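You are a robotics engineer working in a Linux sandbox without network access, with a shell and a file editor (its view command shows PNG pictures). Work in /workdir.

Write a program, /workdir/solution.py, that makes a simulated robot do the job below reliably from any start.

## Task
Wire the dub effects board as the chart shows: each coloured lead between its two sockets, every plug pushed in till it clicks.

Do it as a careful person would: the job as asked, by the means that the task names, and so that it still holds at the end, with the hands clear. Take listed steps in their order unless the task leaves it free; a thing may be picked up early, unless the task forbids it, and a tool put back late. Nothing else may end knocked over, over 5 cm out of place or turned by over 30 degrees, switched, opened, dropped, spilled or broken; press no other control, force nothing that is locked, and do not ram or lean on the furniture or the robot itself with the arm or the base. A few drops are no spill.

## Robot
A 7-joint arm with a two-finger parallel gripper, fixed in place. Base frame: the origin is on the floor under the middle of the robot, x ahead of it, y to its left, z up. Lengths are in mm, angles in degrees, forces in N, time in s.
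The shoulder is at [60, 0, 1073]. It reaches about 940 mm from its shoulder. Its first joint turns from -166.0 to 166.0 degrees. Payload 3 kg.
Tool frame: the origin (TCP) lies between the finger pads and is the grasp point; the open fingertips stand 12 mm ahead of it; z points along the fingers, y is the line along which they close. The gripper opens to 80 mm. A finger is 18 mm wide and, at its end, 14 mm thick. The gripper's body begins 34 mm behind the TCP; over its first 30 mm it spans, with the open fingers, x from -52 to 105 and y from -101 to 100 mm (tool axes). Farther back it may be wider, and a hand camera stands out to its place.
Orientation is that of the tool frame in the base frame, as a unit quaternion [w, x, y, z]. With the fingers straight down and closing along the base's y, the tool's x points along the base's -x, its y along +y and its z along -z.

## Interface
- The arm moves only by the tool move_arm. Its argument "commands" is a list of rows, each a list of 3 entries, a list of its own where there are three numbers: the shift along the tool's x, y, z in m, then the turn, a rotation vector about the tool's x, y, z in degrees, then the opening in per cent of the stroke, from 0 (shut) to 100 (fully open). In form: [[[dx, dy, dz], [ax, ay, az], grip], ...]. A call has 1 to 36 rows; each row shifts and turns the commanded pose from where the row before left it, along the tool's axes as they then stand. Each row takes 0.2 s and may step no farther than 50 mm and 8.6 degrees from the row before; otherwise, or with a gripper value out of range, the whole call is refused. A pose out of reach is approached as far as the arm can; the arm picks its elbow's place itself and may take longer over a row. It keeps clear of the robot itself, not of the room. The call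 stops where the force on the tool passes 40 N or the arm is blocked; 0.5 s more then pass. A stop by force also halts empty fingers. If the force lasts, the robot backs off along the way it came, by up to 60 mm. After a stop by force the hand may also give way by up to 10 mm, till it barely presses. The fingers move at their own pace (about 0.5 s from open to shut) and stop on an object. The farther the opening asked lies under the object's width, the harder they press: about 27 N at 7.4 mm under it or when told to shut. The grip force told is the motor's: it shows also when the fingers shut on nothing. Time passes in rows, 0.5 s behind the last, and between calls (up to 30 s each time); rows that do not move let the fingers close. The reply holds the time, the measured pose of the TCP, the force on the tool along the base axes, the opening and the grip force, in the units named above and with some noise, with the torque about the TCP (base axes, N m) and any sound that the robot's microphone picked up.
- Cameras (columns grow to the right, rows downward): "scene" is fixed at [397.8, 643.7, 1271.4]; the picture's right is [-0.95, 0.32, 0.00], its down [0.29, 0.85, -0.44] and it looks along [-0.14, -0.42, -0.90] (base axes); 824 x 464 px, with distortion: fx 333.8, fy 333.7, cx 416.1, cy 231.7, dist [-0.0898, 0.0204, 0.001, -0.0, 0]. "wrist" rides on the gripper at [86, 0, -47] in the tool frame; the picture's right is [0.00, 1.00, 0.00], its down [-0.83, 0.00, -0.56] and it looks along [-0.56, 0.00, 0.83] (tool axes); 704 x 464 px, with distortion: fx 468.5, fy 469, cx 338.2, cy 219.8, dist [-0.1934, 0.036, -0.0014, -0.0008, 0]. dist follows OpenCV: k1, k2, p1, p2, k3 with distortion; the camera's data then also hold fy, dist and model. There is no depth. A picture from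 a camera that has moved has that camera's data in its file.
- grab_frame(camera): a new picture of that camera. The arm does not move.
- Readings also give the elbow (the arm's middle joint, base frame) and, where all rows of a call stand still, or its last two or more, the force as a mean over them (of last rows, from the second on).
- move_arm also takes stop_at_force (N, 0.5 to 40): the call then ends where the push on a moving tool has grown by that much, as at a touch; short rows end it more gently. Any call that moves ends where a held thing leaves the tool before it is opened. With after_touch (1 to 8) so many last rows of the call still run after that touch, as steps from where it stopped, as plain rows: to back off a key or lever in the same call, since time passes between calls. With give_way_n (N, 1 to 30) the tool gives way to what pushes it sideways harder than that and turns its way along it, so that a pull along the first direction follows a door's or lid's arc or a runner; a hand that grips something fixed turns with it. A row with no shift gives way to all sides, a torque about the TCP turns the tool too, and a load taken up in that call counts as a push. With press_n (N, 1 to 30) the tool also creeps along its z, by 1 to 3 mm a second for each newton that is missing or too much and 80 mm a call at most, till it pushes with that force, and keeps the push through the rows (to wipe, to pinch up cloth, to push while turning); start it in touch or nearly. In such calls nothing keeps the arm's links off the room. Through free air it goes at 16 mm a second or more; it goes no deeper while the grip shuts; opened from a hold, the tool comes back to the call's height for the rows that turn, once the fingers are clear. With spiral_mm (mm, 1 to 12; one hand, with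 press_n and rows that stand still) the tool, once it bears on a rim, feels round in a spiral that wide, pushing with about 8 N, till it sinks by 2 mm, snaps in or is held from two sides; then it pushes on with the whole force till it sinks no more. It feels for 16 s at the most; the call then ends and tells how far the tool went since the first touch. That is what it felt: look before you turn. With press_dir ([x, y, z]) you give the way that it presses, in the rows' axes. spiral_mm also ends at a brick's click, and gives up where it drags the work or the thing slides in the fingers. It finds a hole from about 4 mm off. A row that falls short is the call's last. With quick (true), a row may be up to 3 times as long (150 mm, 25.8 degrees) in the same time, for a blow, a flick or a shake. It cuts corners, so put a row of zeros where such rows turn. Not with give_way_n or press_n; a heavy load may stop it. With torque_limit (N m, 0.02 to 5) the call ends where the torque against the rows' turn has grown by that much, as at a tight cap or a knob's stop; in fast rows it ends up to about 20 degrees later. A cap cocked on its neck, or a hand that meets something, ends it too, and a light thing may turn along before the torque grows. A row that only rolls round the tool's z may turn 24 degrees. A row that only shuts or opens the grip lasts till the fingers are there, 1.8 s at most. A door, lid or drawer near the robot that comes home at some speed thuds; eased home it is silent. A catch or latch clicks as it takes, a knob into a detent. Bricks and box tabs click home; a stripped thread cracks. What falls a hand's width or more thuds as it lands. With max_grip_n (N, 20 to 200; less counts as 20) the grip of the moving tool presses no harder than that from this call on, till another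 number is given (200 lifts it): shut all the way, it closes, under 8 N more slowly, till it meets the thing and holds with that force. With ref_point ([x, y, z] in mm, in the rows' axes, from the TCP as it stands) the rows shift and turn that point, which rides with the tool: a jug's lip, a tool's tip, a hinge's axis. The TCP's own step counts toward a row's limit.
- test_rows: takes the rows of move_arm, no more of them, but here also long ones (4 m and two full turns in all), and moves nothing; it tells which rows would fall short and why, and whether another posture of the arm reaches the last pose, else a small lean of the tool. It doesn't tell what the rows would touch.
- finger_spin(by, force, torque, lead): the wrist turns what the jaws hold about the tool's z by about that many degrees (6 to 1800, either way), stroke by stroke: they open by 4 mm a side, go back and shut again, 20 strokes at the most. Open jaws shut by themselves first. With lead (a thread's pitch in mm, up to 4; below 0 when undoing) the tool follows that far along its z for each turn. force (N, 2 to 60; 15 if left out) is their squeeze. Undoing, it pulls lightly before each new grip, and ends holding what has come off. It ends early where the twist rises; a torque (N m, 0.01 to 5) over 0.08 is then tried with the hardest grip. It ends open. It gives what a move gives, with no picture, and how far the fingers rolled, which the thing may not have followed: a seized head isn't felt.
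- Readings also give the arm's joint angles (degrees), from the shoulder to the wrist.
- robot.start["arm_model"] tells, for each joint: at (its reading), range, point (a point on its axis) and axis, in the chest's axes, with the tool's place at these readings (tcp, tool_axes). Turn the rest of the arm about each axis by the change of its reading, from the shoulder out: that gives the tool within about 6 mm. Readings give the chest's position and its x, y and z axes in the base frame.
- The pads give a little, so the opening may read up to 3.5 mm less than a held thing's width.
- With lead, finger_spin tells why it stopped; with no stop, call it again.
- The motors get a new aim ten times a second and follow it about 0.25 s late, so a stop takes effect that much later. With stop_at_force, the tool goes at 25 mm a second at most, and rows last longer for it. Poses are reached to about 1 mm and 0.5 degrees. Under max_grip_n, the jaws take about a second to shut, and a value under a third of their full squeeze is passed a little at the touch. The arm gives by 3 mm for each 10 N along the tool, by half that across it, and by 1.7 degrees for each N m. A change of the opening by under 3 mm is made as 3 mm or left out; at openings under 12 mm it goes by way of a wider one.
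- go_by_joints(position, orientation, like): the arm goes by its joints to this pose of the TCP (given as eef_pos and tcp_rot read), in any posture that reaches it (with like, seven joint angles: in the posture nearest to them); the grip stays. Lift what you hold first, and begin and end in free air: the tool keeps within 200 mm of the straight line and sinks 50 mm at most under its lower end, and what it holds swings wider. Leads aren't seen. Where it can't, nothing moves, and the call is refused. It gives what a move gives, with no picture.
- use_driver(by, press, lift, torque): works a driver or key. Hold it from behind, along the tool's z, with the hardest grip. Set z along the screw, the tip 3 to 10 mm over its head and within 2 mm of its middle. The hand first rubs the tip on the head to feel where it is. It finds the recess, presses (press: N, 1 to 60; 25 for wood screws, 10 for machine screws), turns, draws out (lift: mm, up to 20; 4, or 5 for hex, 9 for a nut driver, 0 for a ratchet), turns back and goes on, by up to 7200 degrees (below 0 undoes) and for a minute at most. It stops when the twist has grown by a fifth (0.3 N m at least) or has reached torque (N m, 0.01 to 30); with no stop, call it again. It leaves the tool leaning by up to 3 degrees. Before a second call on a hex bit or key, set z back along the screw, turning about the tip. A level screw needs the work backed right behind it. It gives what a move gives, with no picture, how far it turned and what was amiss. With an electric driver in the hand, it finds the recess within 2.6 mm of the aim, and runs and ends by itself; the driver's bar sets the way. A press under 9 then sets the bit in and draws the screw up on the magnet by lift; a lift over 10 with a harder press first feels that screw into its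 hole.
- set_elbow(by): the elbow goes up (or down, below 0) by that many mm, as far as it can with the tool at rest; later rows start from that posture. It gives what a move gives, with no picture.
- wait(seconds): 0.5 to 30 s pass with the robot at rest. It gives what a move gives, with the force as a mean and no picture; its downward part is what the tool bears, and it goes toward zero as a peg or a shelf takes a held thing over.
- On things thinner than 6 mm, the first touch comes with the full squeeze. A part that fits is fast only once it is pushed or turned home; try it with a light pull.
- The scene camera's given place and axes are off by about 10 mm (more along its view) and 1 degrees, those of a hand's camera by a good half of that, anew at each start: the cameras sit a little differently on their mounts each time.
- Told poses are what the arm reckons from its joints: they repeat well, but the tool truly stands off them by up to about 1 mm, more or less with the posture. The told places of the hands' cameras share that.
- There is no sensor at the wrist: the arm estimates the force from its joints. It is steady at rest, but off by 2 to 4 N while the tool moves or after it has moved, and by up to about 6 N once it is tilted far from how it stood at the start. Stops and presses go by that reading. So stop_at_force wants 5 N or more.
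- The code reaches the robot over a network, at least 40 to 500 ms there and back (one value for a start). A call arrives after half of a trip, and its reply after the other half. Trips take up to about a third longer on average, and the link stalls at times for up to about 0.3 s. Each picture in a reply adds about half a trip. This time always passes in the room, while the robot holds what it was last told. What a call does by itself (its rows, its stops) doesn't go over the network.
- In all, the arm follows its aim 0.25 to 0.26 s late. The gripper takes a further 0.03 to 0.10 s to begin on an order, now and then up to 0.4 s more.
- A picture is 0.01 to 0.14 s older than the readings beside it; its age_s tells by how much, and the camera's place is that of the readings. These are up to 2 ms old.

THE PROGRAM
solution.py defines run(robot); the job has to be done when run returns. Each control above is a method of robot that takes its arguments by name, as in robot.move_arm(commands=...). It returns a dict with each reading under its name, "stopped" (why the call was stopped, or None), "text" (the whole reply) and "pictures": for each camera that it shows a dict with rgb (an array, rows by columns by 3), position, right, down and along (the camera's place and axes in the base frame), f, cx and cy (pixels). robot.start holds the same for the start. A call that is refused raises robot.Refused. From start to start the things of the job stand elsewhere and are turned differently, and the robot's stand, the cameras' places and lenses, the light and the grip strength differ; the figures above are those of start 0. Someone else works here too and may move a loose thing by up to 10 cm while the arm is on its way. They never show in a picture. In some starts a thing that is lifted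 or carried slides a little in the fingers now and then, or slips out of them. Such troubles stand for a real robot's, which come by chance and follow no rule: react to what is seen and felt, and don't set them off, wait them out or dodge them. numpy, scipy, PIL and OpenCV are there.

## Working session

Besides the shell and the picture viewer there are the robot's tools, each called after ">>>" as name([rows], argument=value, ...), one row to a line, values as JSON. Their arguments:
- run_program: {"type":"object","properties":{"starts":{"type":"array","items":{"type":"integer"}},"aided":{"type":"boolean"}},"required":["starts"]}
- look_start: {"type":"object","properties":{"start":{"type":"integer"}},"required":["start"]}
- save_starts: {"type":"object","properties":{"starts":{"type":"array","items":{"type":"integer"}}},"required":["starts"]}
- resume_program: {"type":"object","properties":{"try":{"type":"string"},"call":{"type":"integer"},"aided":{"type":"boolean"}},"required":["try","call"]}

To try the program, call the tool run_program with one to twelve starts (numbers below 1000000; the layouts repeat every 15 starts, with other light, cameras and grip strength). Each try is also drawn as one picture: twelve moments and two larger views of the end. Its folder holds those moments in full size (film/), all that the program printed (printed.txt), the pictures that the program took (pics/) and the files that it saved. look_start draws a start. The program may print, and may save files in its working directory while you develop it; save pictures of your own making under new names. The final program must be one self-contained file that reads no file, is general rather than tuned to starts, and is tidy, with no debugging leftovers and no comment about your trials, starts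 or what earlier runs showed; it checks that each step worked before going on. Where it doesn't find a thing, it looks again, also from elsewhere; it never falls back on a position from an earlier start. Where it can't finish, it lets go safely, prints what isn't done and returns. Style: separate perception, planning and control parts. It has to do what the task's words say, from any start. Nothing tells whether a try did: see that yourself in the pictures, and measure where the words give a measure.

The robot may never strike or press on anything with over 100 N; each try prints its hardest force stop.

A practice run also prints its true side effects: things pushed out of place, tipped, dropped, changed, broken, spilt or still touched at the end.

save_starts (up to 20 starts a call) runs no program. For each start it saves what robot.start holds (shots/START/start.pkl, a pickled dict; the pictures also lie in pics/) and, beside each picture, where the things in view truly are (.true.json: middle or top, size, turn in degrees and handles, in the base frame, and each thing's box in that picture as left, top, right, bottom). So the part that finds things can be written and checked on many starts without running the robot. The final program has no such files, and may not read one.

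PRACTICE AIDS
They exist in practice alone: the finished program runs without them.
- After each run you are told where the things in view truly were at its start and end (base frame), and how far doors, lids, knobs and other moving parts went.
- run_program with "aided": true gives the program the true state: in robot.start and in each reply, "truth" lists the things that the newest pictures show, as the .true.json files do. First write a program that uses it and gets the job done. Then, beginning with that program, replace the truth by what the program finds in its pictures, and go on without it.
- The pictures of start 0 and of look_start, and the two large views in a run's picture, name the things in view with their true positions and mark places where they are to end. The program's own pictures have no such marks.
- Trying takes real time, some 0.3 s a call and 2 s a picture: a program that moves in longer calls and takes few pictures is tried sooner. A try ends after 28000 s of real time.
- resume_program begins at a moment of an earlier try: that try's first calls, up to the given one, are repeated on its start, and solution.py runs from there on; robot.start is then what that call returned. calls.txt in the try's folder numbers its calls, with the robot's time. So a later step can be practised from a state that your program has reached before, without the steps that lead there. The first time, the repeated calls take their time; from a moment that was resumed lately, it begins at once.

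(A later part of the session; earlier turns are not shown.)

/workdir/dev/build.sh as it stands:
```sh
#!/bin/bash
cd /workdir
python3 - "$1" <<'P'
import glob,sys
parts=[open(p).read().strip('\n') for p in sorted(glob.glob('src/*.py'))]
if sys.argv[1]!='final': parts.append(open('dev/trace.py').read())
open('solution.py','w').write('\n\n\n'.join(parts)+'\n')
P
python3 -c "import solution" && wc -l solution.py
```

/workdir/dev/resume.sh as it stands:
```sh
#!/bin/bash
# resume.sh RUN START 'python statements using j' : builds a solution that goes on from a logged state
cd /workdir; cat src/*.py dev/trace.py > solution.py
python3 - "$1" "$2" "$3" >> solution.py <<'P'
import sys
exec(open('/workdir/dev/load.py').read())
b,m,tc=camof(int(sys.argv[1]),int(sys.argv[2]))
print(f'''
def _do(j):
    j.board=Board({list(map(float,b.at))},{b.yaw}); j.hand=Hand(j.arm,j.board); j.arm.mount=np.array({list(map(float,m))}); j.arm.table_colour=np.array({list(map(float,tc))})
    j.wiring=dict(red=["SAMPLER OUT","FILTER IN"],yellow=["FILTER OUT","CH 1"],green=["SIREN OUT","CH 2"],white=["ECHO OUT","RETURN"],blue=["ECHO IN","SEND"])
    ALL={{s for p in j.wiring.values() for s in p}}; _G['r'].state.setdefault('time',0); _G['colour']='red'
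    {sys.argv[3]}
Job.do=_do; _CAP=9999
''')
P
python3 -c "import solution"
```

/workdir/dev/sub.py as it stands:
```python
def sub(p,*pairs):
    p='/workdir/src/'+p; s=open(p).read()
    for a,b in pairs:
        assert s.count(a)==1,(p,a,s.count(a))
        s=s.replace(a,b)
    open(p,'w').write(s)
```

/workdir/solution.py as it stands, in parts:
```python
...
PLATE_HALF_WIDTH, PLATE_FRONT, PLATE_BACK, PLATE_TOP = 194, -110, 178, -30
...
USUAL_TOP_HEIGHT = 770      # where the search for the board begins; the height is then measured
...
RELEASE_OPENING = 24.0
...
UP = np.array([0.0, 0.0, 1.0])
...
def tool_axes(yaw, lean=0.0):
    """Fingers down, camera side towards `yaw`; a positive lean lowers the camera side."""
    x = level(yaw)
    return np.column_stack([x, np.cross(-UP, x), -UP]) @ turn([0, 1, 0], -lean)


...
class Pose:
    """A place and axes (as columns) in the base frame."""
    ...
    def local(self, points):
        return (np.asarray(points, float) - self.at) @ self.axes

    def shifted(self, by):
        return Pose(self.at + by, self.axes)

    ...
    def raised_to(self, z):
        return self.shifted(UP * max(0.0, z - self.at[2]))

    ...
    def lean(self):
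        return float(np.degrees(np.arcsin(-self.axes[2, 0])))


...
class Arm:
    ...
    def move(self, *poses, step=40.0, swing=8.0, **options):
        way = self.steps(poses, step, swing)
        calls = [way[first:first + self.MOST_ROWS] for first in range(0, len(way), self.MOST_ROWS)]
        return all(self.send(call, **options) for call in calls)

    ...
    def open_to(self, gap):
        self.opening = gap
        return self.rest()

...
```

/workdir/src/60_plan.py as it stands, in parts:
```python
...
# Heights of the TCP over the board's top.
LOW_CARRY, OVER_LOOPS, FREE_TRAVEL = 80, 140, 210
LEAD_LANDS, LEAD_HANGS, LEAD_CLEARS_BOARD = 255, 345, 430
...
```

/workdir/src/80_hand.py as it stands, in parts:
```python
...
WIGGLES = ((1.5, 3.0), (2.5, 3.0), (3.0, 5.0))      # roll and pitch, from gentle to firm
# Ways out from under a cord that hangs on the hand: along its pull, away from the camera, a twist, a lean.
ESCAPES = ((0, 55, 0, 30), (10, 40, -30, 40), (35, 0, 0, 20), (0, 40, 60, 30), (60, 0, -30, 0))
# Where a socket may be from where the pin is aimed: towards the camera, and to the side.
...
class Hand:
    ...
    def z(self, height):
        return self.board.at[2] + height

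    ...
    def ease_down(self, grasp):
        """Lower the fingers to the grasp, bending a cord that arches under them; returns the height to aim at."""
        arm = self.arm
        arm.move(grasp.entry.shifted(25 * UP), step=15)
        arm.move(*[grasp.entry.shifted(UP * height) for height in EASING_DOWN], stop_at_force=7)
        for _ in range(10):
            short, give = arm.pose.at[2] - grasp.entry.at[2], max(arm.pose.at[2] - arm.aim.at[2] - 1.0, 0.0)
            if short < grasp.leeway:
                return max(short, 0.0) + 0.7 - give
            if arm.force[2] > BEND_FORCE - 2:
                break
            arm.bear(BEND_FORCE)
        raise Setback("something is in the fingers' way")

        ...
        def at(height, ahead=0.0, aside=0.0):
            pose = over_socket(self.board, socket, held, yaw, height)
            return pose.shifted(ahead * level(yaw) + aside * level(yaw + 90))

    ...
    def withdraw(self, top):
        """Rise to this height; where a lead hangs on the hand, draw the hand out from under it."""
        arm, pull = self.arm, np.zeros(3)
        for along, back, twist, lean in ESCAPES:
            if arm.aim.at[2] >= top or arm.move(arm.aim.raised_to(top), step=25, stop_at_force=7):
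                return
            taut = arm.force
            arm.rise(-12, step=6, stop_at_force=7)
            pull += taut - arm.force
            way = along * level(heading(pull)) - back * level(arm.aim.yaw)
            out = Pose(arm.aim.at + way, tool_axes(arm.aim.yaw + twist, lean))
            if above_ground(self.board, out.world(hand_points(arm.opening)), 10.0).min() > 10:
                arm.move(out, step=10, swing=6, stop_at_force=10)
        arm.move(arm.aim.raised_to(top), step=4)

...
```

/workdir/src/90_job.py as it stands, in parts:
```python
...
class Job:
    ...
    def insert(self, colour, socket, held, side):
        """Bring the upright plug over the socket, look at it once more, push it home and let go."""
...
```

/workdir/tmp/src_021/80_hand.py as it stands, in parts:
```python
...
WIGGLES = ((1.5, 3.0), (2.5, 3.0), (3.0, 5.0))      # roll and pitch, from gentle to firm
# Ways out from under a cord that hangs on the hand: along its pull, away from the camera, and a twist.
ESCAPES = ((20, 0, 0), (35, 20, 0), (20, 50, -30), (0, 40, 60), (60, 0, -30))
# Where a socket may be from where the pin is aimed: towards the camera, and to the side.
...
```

View /workdir/tmp/a.png

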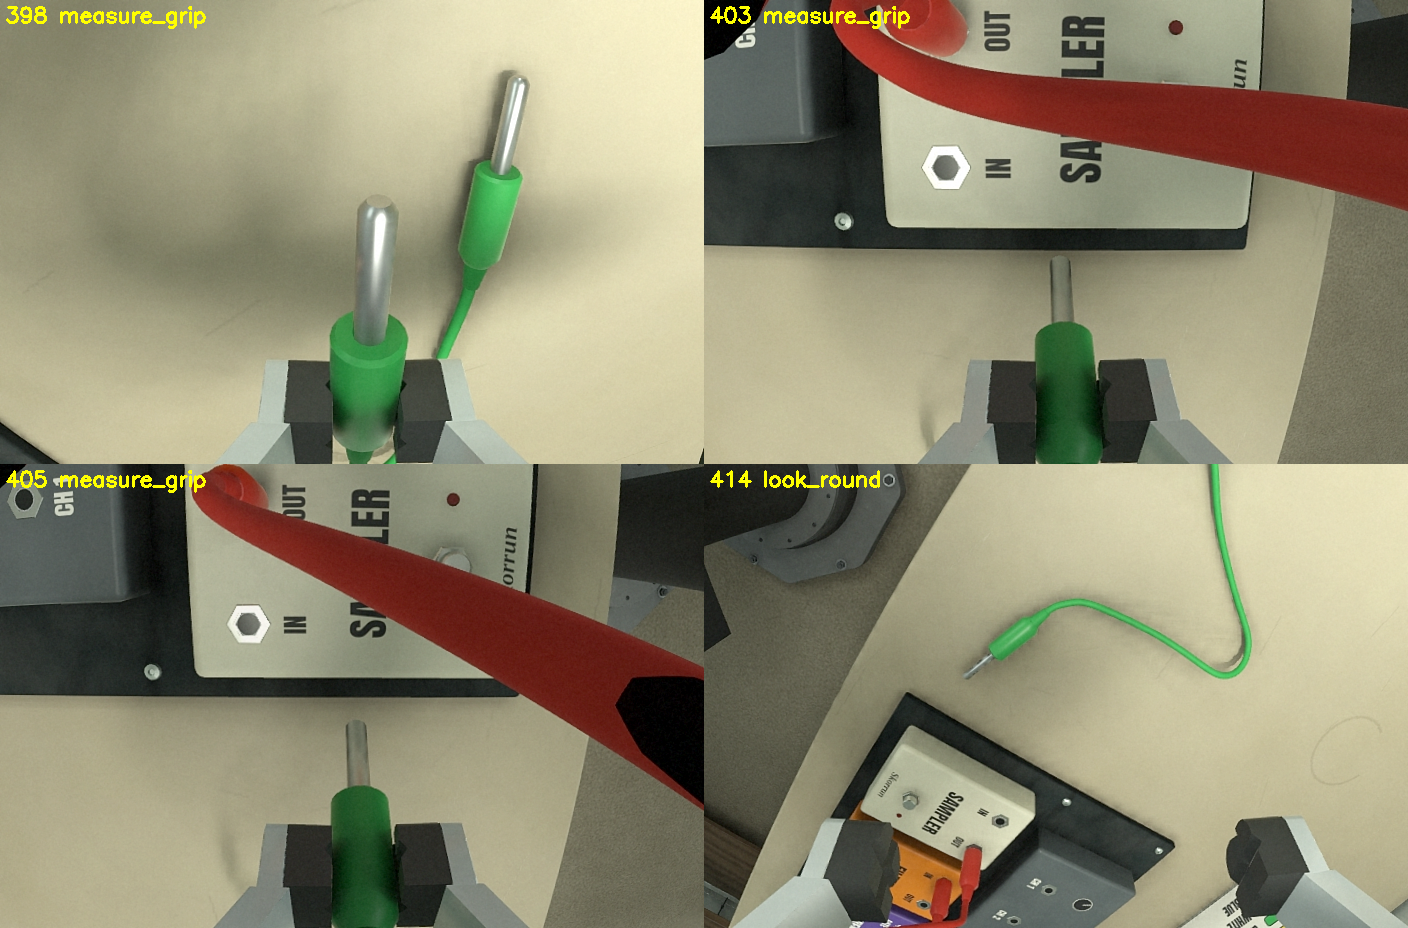

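View /workdir/tmp/b.png

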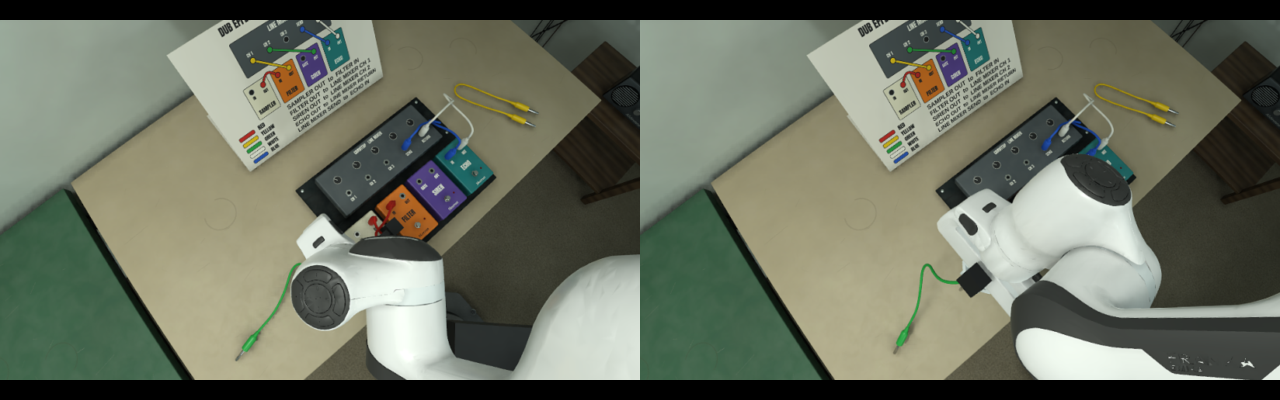

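```bash
cd /workdir; grep -n "ESCAPES" -A14 tmp/src_021/80_hand.py | head -60; grep -l "withdraw" runs/*/moves.txt | while read f; do grep -H "withdraw.*stopped" $f | cut -c1-200; done
```

```text
8:ESCAPES = ((20, 0, 0), (35, 20, 0), (20, 50, -30), (0, 40, 60), (60, 0, -30))
9-# Where a socket may be from where the pin is aimed: towards the camera, and to the side.
10-LIKELY_MISSES = ((0, 0), (-1.4, 2.3), (-1.4, -2.3), (2.7, 0), (-2.7, 0), (1.4, 2.3), (1.4, -2.3), (-5.2, 0), (5.2, 0))
11-
12-
13-class Hand:
14-    """The steps of handling a plug. Each checks its outcome and raises Setback if it isn't right."""
15-
16-    def __init__(self, arm, board):
17-        self.arm, self.board = arm, board
18-
19-    def z(self, height):
20-        return self.board.at[2] + height
21-
22-    def go(self, goal):
--
184:        for along, back, twist in ESCAPES:
185-            if arm.move(arm.aim.raised_to(top), step=25, stop_at_force=7):
186-                return
187-            taut = arm.force
188-            arm.rise(-12, step=6, stop_at_force=7)
189-            pull += taut - arm.force
190-            way = along * level(heading(pull)) - back * level(arm.aim.yaw)
191-            out = arm.aim.turned(UP, twist, arm.aim.at).shifted(way)
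192-            if above_ground(self.board, out.world(hand_points(arm.opening)), 10.0).min() > 10:
193-                arm.move(out, step=10, stop_at_force=10)
194-        arm.move(arm.aim.raised_to(top), step=4)
195-
196-    def release(self):
197-        """Let go of a standing plug; returns a close picture of it."""
198-        self.arm.open_to(RELEASE_OPENING)
runs/014_start0/moves.txt:[631] release/withdraw move_arm 6 t1164 aim[157.1  -3.1  62.8] at[156.8  -2.8  64.1] F[-0.6  0.1 -3.6] gap23.8 q(55,25,-19,126,15,32,70)  stopped in row 1: the force on the t
runs/017_start15/moves.txt:[473] release/withdraw move_arm 5 t959 aim[-104.7   78.2   97.1] at[-105.    78.4  101.6] F[-0.1 -1.8 -4.8] gap23.7 q(74,33,-17,105,20,44,-88)  stopped in row 1: the force o
runs/017_start15/moves.txt:[474] release/withdraw move_arm 4 t961 aim[-105.    78.4  101.6] at[-99.7  76.2  87.6] F[ 1.3 -2.9 -2.5] gap23.7 q(68,34,-10,104,16,44,-113)  stopped in row 4: the force on 
runs/017_start15/moves.txt:[475] release/withdraw move_arm 5 t962 aim[-99.7  76.2  87.6] at[-100.6   75.1   89.8] F[ 0.8 -3.9 -4.1] gap23.7 q(68,33,-10,104,16,45,-112)  stopped in row 1: the force on 
runs/017_start15/moves.txt:[477] release/withdraw move_arm 6 t967 aim[-100.6   75.1   79.8] at[-100.9   76.1   96.6] F[ 1.1  1.  -2.1] gap23.7 q(79,32,-21,108,23,38,-58)  stopped in row 2: the force o
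runs/017_start15/moves.txt:[478] release/withdraw move_arm 5 t968 aim[-100.9   76.1   96.6] at[-101.6   76.8   97.8] F[ 1.7  0.7 -3.6] gap23.7 q(79,32,-20,109,23,38,-58)  stopped in row 1: the force o
runs/018_start15/moves.txt:[1] withdraw move_arm 5 t959 aim[-105.1   79.    96. ] at[-104.7   78.8  100.9] F[ 0.1 -1.6 -4.7] gap23.7 q(75,33,-17,104,19,44,-88)  stopped in row 1: the force on the tool
runs/018_start15/moves.txt:[3] withdraw move_arm 5 t962 aim[-104.7   78.8   85.9] at[-105.2   78.4   99.5] F[ 0.5 -2.1 -2.3] gap23.7 q(74,33,-16,104,18,44,-87)  stopped in row 1: the force on the tool
runs/018_start15/moves.txt:[4] withdraw move_arm 11 t967 aim[-105.2   78.4   99.5] at[-169.6   77.7   79.7] F[ 3.  -0.9 -1.7] gap23.7 q(76,37,-12,101,20,42,-82)  stopped in row 10: the force on the to
runs/018_start15/moves.txt:[5] withdraw move_arm 6 t968 aim[-169.6   77.7   79.7] at[-168.9   76.7   83. ] F[ 1.4 -2.  -3.1] gap23.7 q(75,36,-12,101,20,42,-82)  stopped in row 1: the force on the tool
runs/018_start15/moves.txt:[6] withdraw move_arm 8 t971 aim[-168.9   76.7   83. ] at[-168.3   94.    63.2] F[ 2.5 -2.5 -2.8] gap23.7 q(72,41,-9,96,18,44,-90)  stopped in row 5: the force on the tool 
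runs/018_start15/moves.txt:[7] withdraw move_arm 6 t973 aim[-168.3   94.    63.2] at[-166.4   91.5   71.4] F[ 2.  -3.4 -2.7] gap23.7 q(71,40,-8,97,19,44,-91)  stopped in row 1: the force on the tool 
runs/019_start15/moves.txt:[1] withdraw move_arm 5 t959 aim[-105.    79.    96.2] at[-105.    78.1  101.1] F[ 0.3 -1.4 -4.3] gap23.7 q(74,33,-17,105,19,44,-88)  stopped in row 1: the force on the tool
runs/019_start15/moves.txt:[4] withdraw move_arm 5 t964 aim[-100.8   63.7   89.1] at[-101.4   63.9  118.2] F[-0.2 -1.2 -2.1] gap23.7 q(74,29,-16,108,18,44,-87)  stopped in row 2: the force on the tool
runs/019_start15/moves.txt:[6] withdraw move_arm 6 t968 aim[-101.4   63.9  106.2] at[-69.   83.6 102.7] F[-4.3 -0.4 -2.8] gap23.7 q(70,32,-15,105,18,45,-90)  stopped in row 6: the force on the tool 
runs/019_start15/moves.txt:[7] withdraw move_arm 5 t970 aim[-69.   83.6 102.7] at[-71.3  81.  108.3] F[-2.5 -2.  -3.9] gap23.7 q(70,31,-15,105,18,45,-91)  stopped in row 1: the force on the tool 
runs/021_start108/moves.txt:[819] recover/withdraw move_arm 4 t1552 aim[-219.9    0.   121.9] at[-206.4   -7.3  114.1] F[ 8.3 -1.8 -6.7] gap44.3 q(60,16,6,126,-10,47,-55)  stopped in row 1: the force 
runs/021_start108/moves.txt:[822] recover/withdraw move_arm 5 t1557 aim[-186.6   -9.8  102.1] at[-189.4   -8.9  127.4] F[ 1.5 -2.3 -2.7] gap44.5 q(58,13,6,128,-11,47,-57)  stopped in row 2: the force 
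runs/021_start110/moves.txt:[506] release/withdraw move_arm 7 t808 aim[-54.5  77.3  54.8] at[-54.6  77.5  58.1] F[ 1.  -0.9 -1.8] gap24.2 q(46,27,0,122,0,32,-89)  stopped in row 1: the force on the to
runs/021_start110/moves.txt:[508] release/withdraw move_arm 2 t810 aim[-54.6  77.5  46.1] at[-65.2  86.5  45.8] F[ 0.8 -5.   0.6] gap24.6 q(47,30,1,119,0,32,-87)  stopped in row 2: the force on the to
runs/021_start110/moves.txt:[509] release/withdraw move_arm 7 t812 aim[-65.2  86.5  45.8] at[-64.5  86.5  65.2] F[ 1.6 -1.4 -1.2] gap23.9 q(47,27,1,119,0,34,-87)  stopped in row 2: the force on the to
runs/021_start110/moves.txt:[555] release/withdraw move_arm 7 t896 aim[-56.1  76.8  53.1] at[-55.5  76.8  55.6] F[ 1.1 -1.3 -2.4] gap23.9 q(43,27,3,121,-1,32,-88)  stopped in row 1: the force on the t
runs/021_start110/moves.txt:[557] release/withdraw move_arm 2 t898 aim[-55.5  76.8  43.6] at[-53.   73.3  45. ] F[ 0.8  4.9 -0.1] gap24.8 q(43,28,4,122,-1,30,-88)  stopped in row 2: the force on the t
runs/021_start110/moves.txt:[558] release/withdraw move_arm 7 t900 aim[-53.   73.3  45. ] at[-52.7  72.   52.7] F[ 1.3  0.9 -1.5] gap24.2 q(42,27,4,122,-2,31,-88)  stopped in row 1: the force on the t
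runs/021_start110/moves.txt:[559] release/withdraw move_arm 2 t901 aim[-52.7  72.   52.7] at[-52.7  73.9  48.5] F[0.5 0.8 1.4] gap24.2 q(42,28,4,122,-2,30,-88)  stopped in row 2: the force on the tool
runs/021_start110/moves.txt:[560] release/withdraw move_arm 3 t902 aim[-52.7  73.9  48.5] at[-52.1  69.8  48.8] F[-0.3  4.9  1. ] gap24.8 q(42,27,4,123,-2,29,-88)  stopped in row 2: the force on the t
runs/021_start110/moves.txt:[561] release/withdraw move_arm 7 t904 aim[-52.1  69.8  48.8] at[-51.8  70.   52.1] F[-0.1  3.  -2.2] gap24.8 q(42,27,4,123,-2,31,-88)  stopped in row 1: the force on the t
runs/021_start110/moves.txt:[562] release/withdraw move_arm 2 t905 aim[-51.8  70.   52.1] at[-51.8  70.5  48.8] F[-0.8  3.1  1.2] gap24.6 q(42,27,4,123,-2,30,-88)  stopped in row 2: the force on the t
runs/021_start110/moves.txt:[563] release/withdraw move_arm 4 t906 aim[-51.8  70.5  48.8] at[-55.4  69.1  49.6] F[0.9 4.9 1.9] gap25.1 q(43,27,3,123,-1,30,-81)  stopped in row 2: the force on the tool
runs/021_start110/moves.txt:[564] release/withdraw move_arm 7 t907 aim[-55.4  69.1  49.6] at[-55.   69.4  51. ] F[ 1.9  5.2 -0.9] gap25.1 q(43,27,4,123,-1,30,-81)  stopped in row 1: the force on the t
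runs/021_start110/moves.txt:[565] release/withdraw move_arm 2 t908 aim[-55.   69.4  51. ] at[-54.8  69.6  47.7] F[-0.1  4.7  0.2] gap24.8 q(43,27,4,123,-1,29,-81)  stopped in row 2: the force on the t
runs/021_start110/moves.txt:[610] release/withdraw move_arm 7 t993 aim[-55.6  77.3  52.7] at[-55.4  76.9  56.9] F[ 0.6  1.3 -1.1] gap24.4 q(35,28,11,121,-7,32,-84)  stopped in row 1: the force on the 
runs/022_start108/moves.txt:[68] insert/withdraw move_arm 3 t489 aim[-203.   -34.7   79.5] at[-198.1  -36.7  109.9] F[ 2.6  0.8 -4.8] gap13.9 q(34,16,34,131,-36,51,-39)  stopped in row 3: the force on
runs/022_start108/moves.txt:[70] insert/withdraw move_arm 5 t492 aim[-198.1  -36.7   97.9] at[-206.6  -35.    97.4] F[ 4.   0.3 -3.5] gap13.9 q(36,19,34,130,-38,52,-37)  stopped in row 3: the force on
runs/022_start108/moves.txt:[71] insert/withdraw move_arm 2 t494 aim[-206.6  -35.    97.4] at[-201.1  -35.8  114.5] F[ 3.5  1.6 -4.3] gap13.9 q(35,16,35,130,-35,53,-39)  stopped in row 2: the force on
runs/022_start108/moves.txt:[74] insert/withdraw move_arm 2 t498 aim[-221.1  -34.6  102.5] at[-218.3  -36.1  119.1] F[ 2.3 -0.4 -3.6] gap13.9 q(37,20,33,123,-24,62,-17)  stopped in row 2: the force on
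runs/024_start110/moves.txt:[3] measure_grip/withdraw move_arm 1 t636 aim[-204.5  -35.1   58.4] at[-203.8  -34.6   70.2] F[ 2.1  0.3 -3.3] gap14.0 q(56,19,12,132,-32,43,-41)  stopped in row 1: the for
runs/024_start110/moves.txt:[5] measure_grip/withdraw move_arm 5 t639 aim[-203.8  -34.6   58.2] at[-226.   -33.5   56. ] F[ 3.3  0.8 -3.1] gap14.0 q(58,22,13,129,-33,43,-38)  stopped in row 4: the for
runs/024_start110/moves.txt:[6] measure_grip/withdraw move_arm 2 t640 aim[-226.   -33.5   56. ] at[-223.8  -32.8   60.3] F[ 4.6  0.1 -3.7] gap14.0 q(57,21,13,129,-32,43,-39)  stopped in row 1: the for
runs/024_start110/moves.txt:[8] measure_grip/withdraw move_arm 4 t643 aim[-223.8  -32.8   48.3] at[-234.6  -30.3   45.3] F[ 2.6  0.6 -1.7] gap14.0 q(58,25,13,125,-26,46,-28)  stopped in row 4: the for
runs/024_start110/moves.txt:[9] measure_grip/withdraw move_arm 2 t644 aim[-234.6  -30.3   45.3] at[-233.   -29.5   51. ] F[ 4.6  0.8 -4.1] gap14.0 q(57,24,14,125,-25,46,-30)  stopped in row 1: the for
runs/024_start110/moves.txt:[12] measure_grip/withdraw move_arm 2 t650 aim[-201.4  -14.6   39. ] at[-203.9  -15.9   72.6] F[ 2.8 -0.9 -1.5] gap14.0 q(54,21,13,126,-26,48,-32)  stopped in row 2: the fo
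runs/024_start110/moves.txt:[14] measure_grip/withdraw move_arm 8 t653 aim[-203.9  -15.9   60.6] at[-229.9   -8.7   57.1] F[ 3.5 -1.3 -2.1] gap14.0 q(52,22,16,130,-44,34,-60)  stopped in row 8: the fo
runs/024_start110/moves.txt:[15] measure_grip/withdraw move_arm 2 t654 aim[-229.9   -8.7   57.1] at[-229.2   -9.    62. ] F[ 3.8 -1.4 -3.6] gap14.0 q(51,22,16,130,-42,34,-60)  stopped in row 2: the fo
runs/024_start110/moves.txt:[17] measure_grip/withdraw move_arm 6 t658 aim[-229.2   -9.    50. ] at[-191.6    2.    55.3] F[ 0.4 -1.3  2.2] gap14.0 q(51,23,14,128,-37,39,-48)  stopped in row 6: the fo
runs/024_start110/moves.txt:[20] lay_out/withdraw move_arm 3 t663 aim[-191.6    2.    83.4] at[-189.8    1.5   85.7] F[ 2.9  0.6 -4.7] gap14.0 q(48,19,16,129,-33,40,-52)  stopped in row 1: the force o
runs/024_start110/moves.txt:[22] lay_out/withdraw move_arm 5 t666 aim[-189.8    1.5   73.7] at[-223.1   -0.7   71.9] F[ 4.2 -0.9 -4.5] gap14.0 q(51,22,17,126,-34,41,-48)  stopped in row 5: the force o
runs/024_start110/moves.txt:[23] lay_out/withdraw move_arm 3 t668 aim[-223.1   -0.7   71.9] at[-221.9   -1.6   74.1] F[ 4.3 -0.6 -4.2] gap14.0 q(51,22,17,127,-33,41,-48)  stopped in row 1: the force o
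runs/024_start110/moves.txt:[25] lay_out/withdraw move_arm 4 t670 aim[-221.9   -1.6   62.1] at[-234.2   -3.7   60.2] F[ 2.7  0.7 -2. ] gap14.0 q(53,25,16,123,-28,45,-33)  stopped in row 4: the force o
runs/024_start110/moves.txt:[26] lay_out/withdraw move_arm 4 t671 aim[-234.2   -3.7   60.2] at[-232.7   -3.9   64.8] F[ 4.   1.1 -3.2] gap14.0 q(52,24,17,124,-27,45,-34)  stopped in row 1: the force o
runs/024_start110/moves.txt:[29] lay_out/withdraw move_arm 4 t677 aim[-199.2    6.3   52.8] at[-201.8    5.6   84.1] F[ 2.  -0.  -1.7] gap14.0 q(50,22,16,124,-27,46,-37)  stopped in row 2: the force o
runs/024_start110/moves.txt:[31] lay_out/withdraw move_arm 8 t680 aim[-201.8    5.6   72.1] at[-223.4   10.4   69.2] F[ 3.2 -1.5 -0.8] gap14.0 q(47,23,20,127,-39,35,-62)  stopped in row 7: the force o
runs/024_start110/moves.txt:[32] lay_out/withdraw move_arm 3 t681 aim[-223.4   10.4   69.2] at[-221.8   10.2   74.6] F[ 3.2 -2.  -3.1] gap14.0 q(46,22,20,128,-38,35,-63)  stopped in row 1: the force o
runs/025_start110/moves.txt:[3] measure_grip/withdraw move_arm 1 t636 aim[-204.5  -35.1   58.4] at[-203.3  -34.8   70.9] F[ 2.5  0.6 -3.8] gap14.0 q(56,18,12,132,-33,43,-41)  stopped in row 1: the for
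```

```bash
cd /workdir; python3 - <<'P'
import sys; sys.path.insert(0,'dev')
from sub import sub
sub('80_hand.py',
('''# Ways out from under a cord that hangs on the hand: along its pull, away from the camera, a twist, a lean.
ESCAPES = ((0, 55, 0, 30), (10, 40, -30, 40), (35, 0, 0, 20), (0, 40, 60, 30), (60, 0, -30, 0))''',
'''# Ways out from under a cord that hangs on the hand: along its pull, away from the camera, and a twist.
ESCAPES = ((0, 75, 0), (20, 0, 0), (35, 20, 0), (20, 50, -30), (0, 40, 60), (60, 0, -30))'''),
('''        for along, back, twist, lean in ESCAPES:''','''        for along, back, twist in ESCAPES:'''),
('''            out = Pose(arm.aim.at + way, tool_axes(arm.aim.yaw + twist, lean))
''','''            out = Pose(arm.aim.at + way, tool_axes(arm.aim.yaw + twist))
            if abs(self.board.local(out.at)[0]) > PLATE_HALF_WIDTH + 50:        # here there is room to duck
                out = out.shifted(UP * min(self.z(DUCKED) - out.at[2], 0))
'''))
sub('60_plan.py',('LOW_CARRY, OVER_LOOPS, FREE_TRAVEL = 80, 140, 210','DUCKED, LOW_CARRY, OVER_LOOPS, FREE_TRAVEL = 28, 80, 140, 210'))
sub('90_job.py',('''        arm = self.arm
        if arm.opening == 0:
            arm.open_to(RELEASE_OPENING)
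        arm.move(arm.aim.raised_to(USUAL_TOP_HEIGHT + LEAD_LANDS), step=20)
''','''        if self.arm.opening == 0:
            self.arm.open_to(RELEASE_OPENING)
        if self.hand:
            self.hand.withdraw(self.hand.z(LEAD_LANDS))
'''))
P
tail -8 runs/025_start110/solution.py
```

```text
def _do(j):
    j.board=Board([440.37884247629415, 326.40566512270385, 770.0412451541619],-44.89874674288028); j.hand=Hand(j.arm,j.board); j.arm.mount=np.array([-6.798818058538327, 1.155841000129134, -8.048111165725832, -0.006083529857742541, 0.009913351918227453, -0.0019784061703707655]); j.arm.table_colour=np.array([159.91615956727517, 154.46450304259636, 120.11764705882354])
    j.wiring=dict(red=["SAMPLER OUT","FILTER IN"],yellow=["FILTER OUT","CH 1"],green=["SIREN OUT","CH 2"],white=["ECHO OUT","RETURN"],blue=["ECHO IN","SEND"])
    ALL={s for p in j.wiring.values() for s in p}; _G['r'].state.setdefault('time',0); _G['colour']='red'
    j.home={"SAMPLER OUT","FILTER IN","ECHO IN","ECHO OUT","SEND","RETURN"}; _G["colour"]="green"; j.arm.opening=0.0; j.arm.settle(); h=j.hand.measure_grip("green",held_as(5.,52.3,-6.4),SPREAD_SWUNG); j.hand.withdraw(j.hand.z(140)); j.arm.look(); j.arm.look("scene")
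Job.do=_do; _CAP=9999
```

```bash
cd /workdir; dev/resume.sh 21 110 'j.home={"SAMPLER OUT","FILTER IN","ECHO IN","ECHO OUT","SEND","RETURN"}; _G["colour"]="green"; j.arm.opening=0.0; j.arm.settle(); h=j.hand.measure_grip("green",held_as(5.,52.3,-6.4),SPREAD_SWUNG); j.hand.withdraw(j.hand.z(140)); j.arm.look(); j.arm.look("scene")'
```

```text
(no output)
```

>>> resume_program(try="021_start110", call=402)

```text
start 110: the program ran to its end; ended at 655 s after 12 calls; force stops 0; side effects: none; picture: runs/026_start110/film.png
truly, at the start (base frame, mm): green patch lead middle [250.0, 745.0, 733.0]; green plug middle [134.0, 725.0, 737.0], turned -70.0 degrees; green plug middle [148.0, 688.0, 737.0], turned -70.0 degrees; white patch lead middle [191.0, 599.0, 733.0]; white plug middle [94.0, 533.0, 737.0], turned -46.0 degrees; white plug middle [121.0, 504.0, 737.0], turned -46.0 degrees; red patch lead middle [306.0, 509.0, 733.0]; red plug middle [202.0, 457.0, 737.0], turned -56.0 degrees; red plug middle [225.0, 424.0, 737.0], turned -56.0 degrees; blue patch lead middle [637.0, 169.0, 733.0]; blue plug middle [530.0, 121.0, 737.0], turned -56.0 degrees; blue plug middle [553.0, 88.0, 737.0], turned -56.0 degrees; yellow patch lead middle [717.0, 137.0, 733.0]; yellow plug middle [661.0, 34.0, 737.0], turned -18.0 degrees; yellow plug middle [699.0, 21.0, 737.0], turned -18.0 degrees
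truly, at the end (base frame, mm): green patch lead middle [189.0, 600.0, 739.0]; green plug middle [53.0, 620.0, 738.0], turned -88.0 degrees; green plug middle [210.0, 470.0, 738.0], turned 38.0 degrees; white patch lead middle [611.0, 253.0, 826.0]; white plug middle [575.0, 304.0, 779.0], turned 90.0 degrees; white plug middle [551.0, 215.0, 779.0], turned -148.0 degrees; red patch lead middle [324.0, 380.0, 858.0]; red plug middle [356.0, 410.0, 779.0], turned 32.0 degrees; red plug middle [393.0, 374.0, 779.0], turned 118.0 degrees; blue patch lead middle [575.0, 284.0, 806.0]; blue plug middle [536.0, 344.0, 779.0], turned 89.0 degrees; blue plug middle [523.0, 244.0, 779.0], turned -149.0 degrees; yellow patch lead middle [717.0, 137.0, 733.0]; yellow plug middle [661.0, 33.0, 738.0], turned -19.0 degrees; yellow plug middle [699.0, 21.0, 737.0], turned -18.0 degrees
Not done: the yellow, green lead
```

```bash
cd /workdir; cut -c1-200 runs/026_start110/moves.txt; dev/build.sh
```

```text
[1]  move_arm 1 t635 aim[-204.3  -35.    58.6] at[-204.5  -35.1   58.4] F[ 1.1 -1.2 -1.3] gap14.0 q(57,20,11,131,-34,42,-39)  
[3] measure_grip/withdraw move_arm 1 t636 aim[-204.5  -35.1   58.4] at[-203.3  -34.8   70.9] F[ 2.5  0.6 -3.8] gap14.0 q(56,18,12,132,-33,43,-41)  stopped in row 1: the force on the tool 
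[4] measure_grip/withdraw move_arm 2 t638 aim[-203.3  -34.8   70.9] at[-204.3  -35.6   59.5] F[ 0.3 -0.4  2.2] gap14.0 q(57,20,12,131,-34,42,-39)  
[5] measure_grip/withdraw move_arm 9 t641 aim[-203.3  -34.8   58.9] at[-278.7  -35.5   27.7] F[ 2.3 -0.9  0.8] gap14.0 q(51,27,20,131,-23,26,-46)  
[6] measure_grip/withdraw move_arm 3 t644 aim[-278.3  -34.8   28. ] at[-279.2  -35.4   83.2] F[ 0.4 -0.6 -1.4] gap14.0 q(47,19,24,132,-17,32,-50)  
[8] withdraw move_arm 3 t649 aim[-278.3  -34.8   83.4] at[-280.2  -36.1  139.9] F[ 1.7  0.3 -0.6] gap14.0 q(44,11,28,132,-10,38,-55)  
[11]  move_arm 1 t650 aim[-278.3  -34.8  140. ] at[-280.8  -35.4  139.8] F[ 1.8 -0.   0.6] gap24.2 q(44,11,28,132,-10,39,-55) thud 
[12] withdraw move_arm 5 t655 aim[-278.3  -34.8  140. ] at[-281.5  -36.3  255.3] F[ 0.2 -0.8 -0.6] gap24.2 q(43,-1,30,127,0,54,-62)  
1904 solution.py
```

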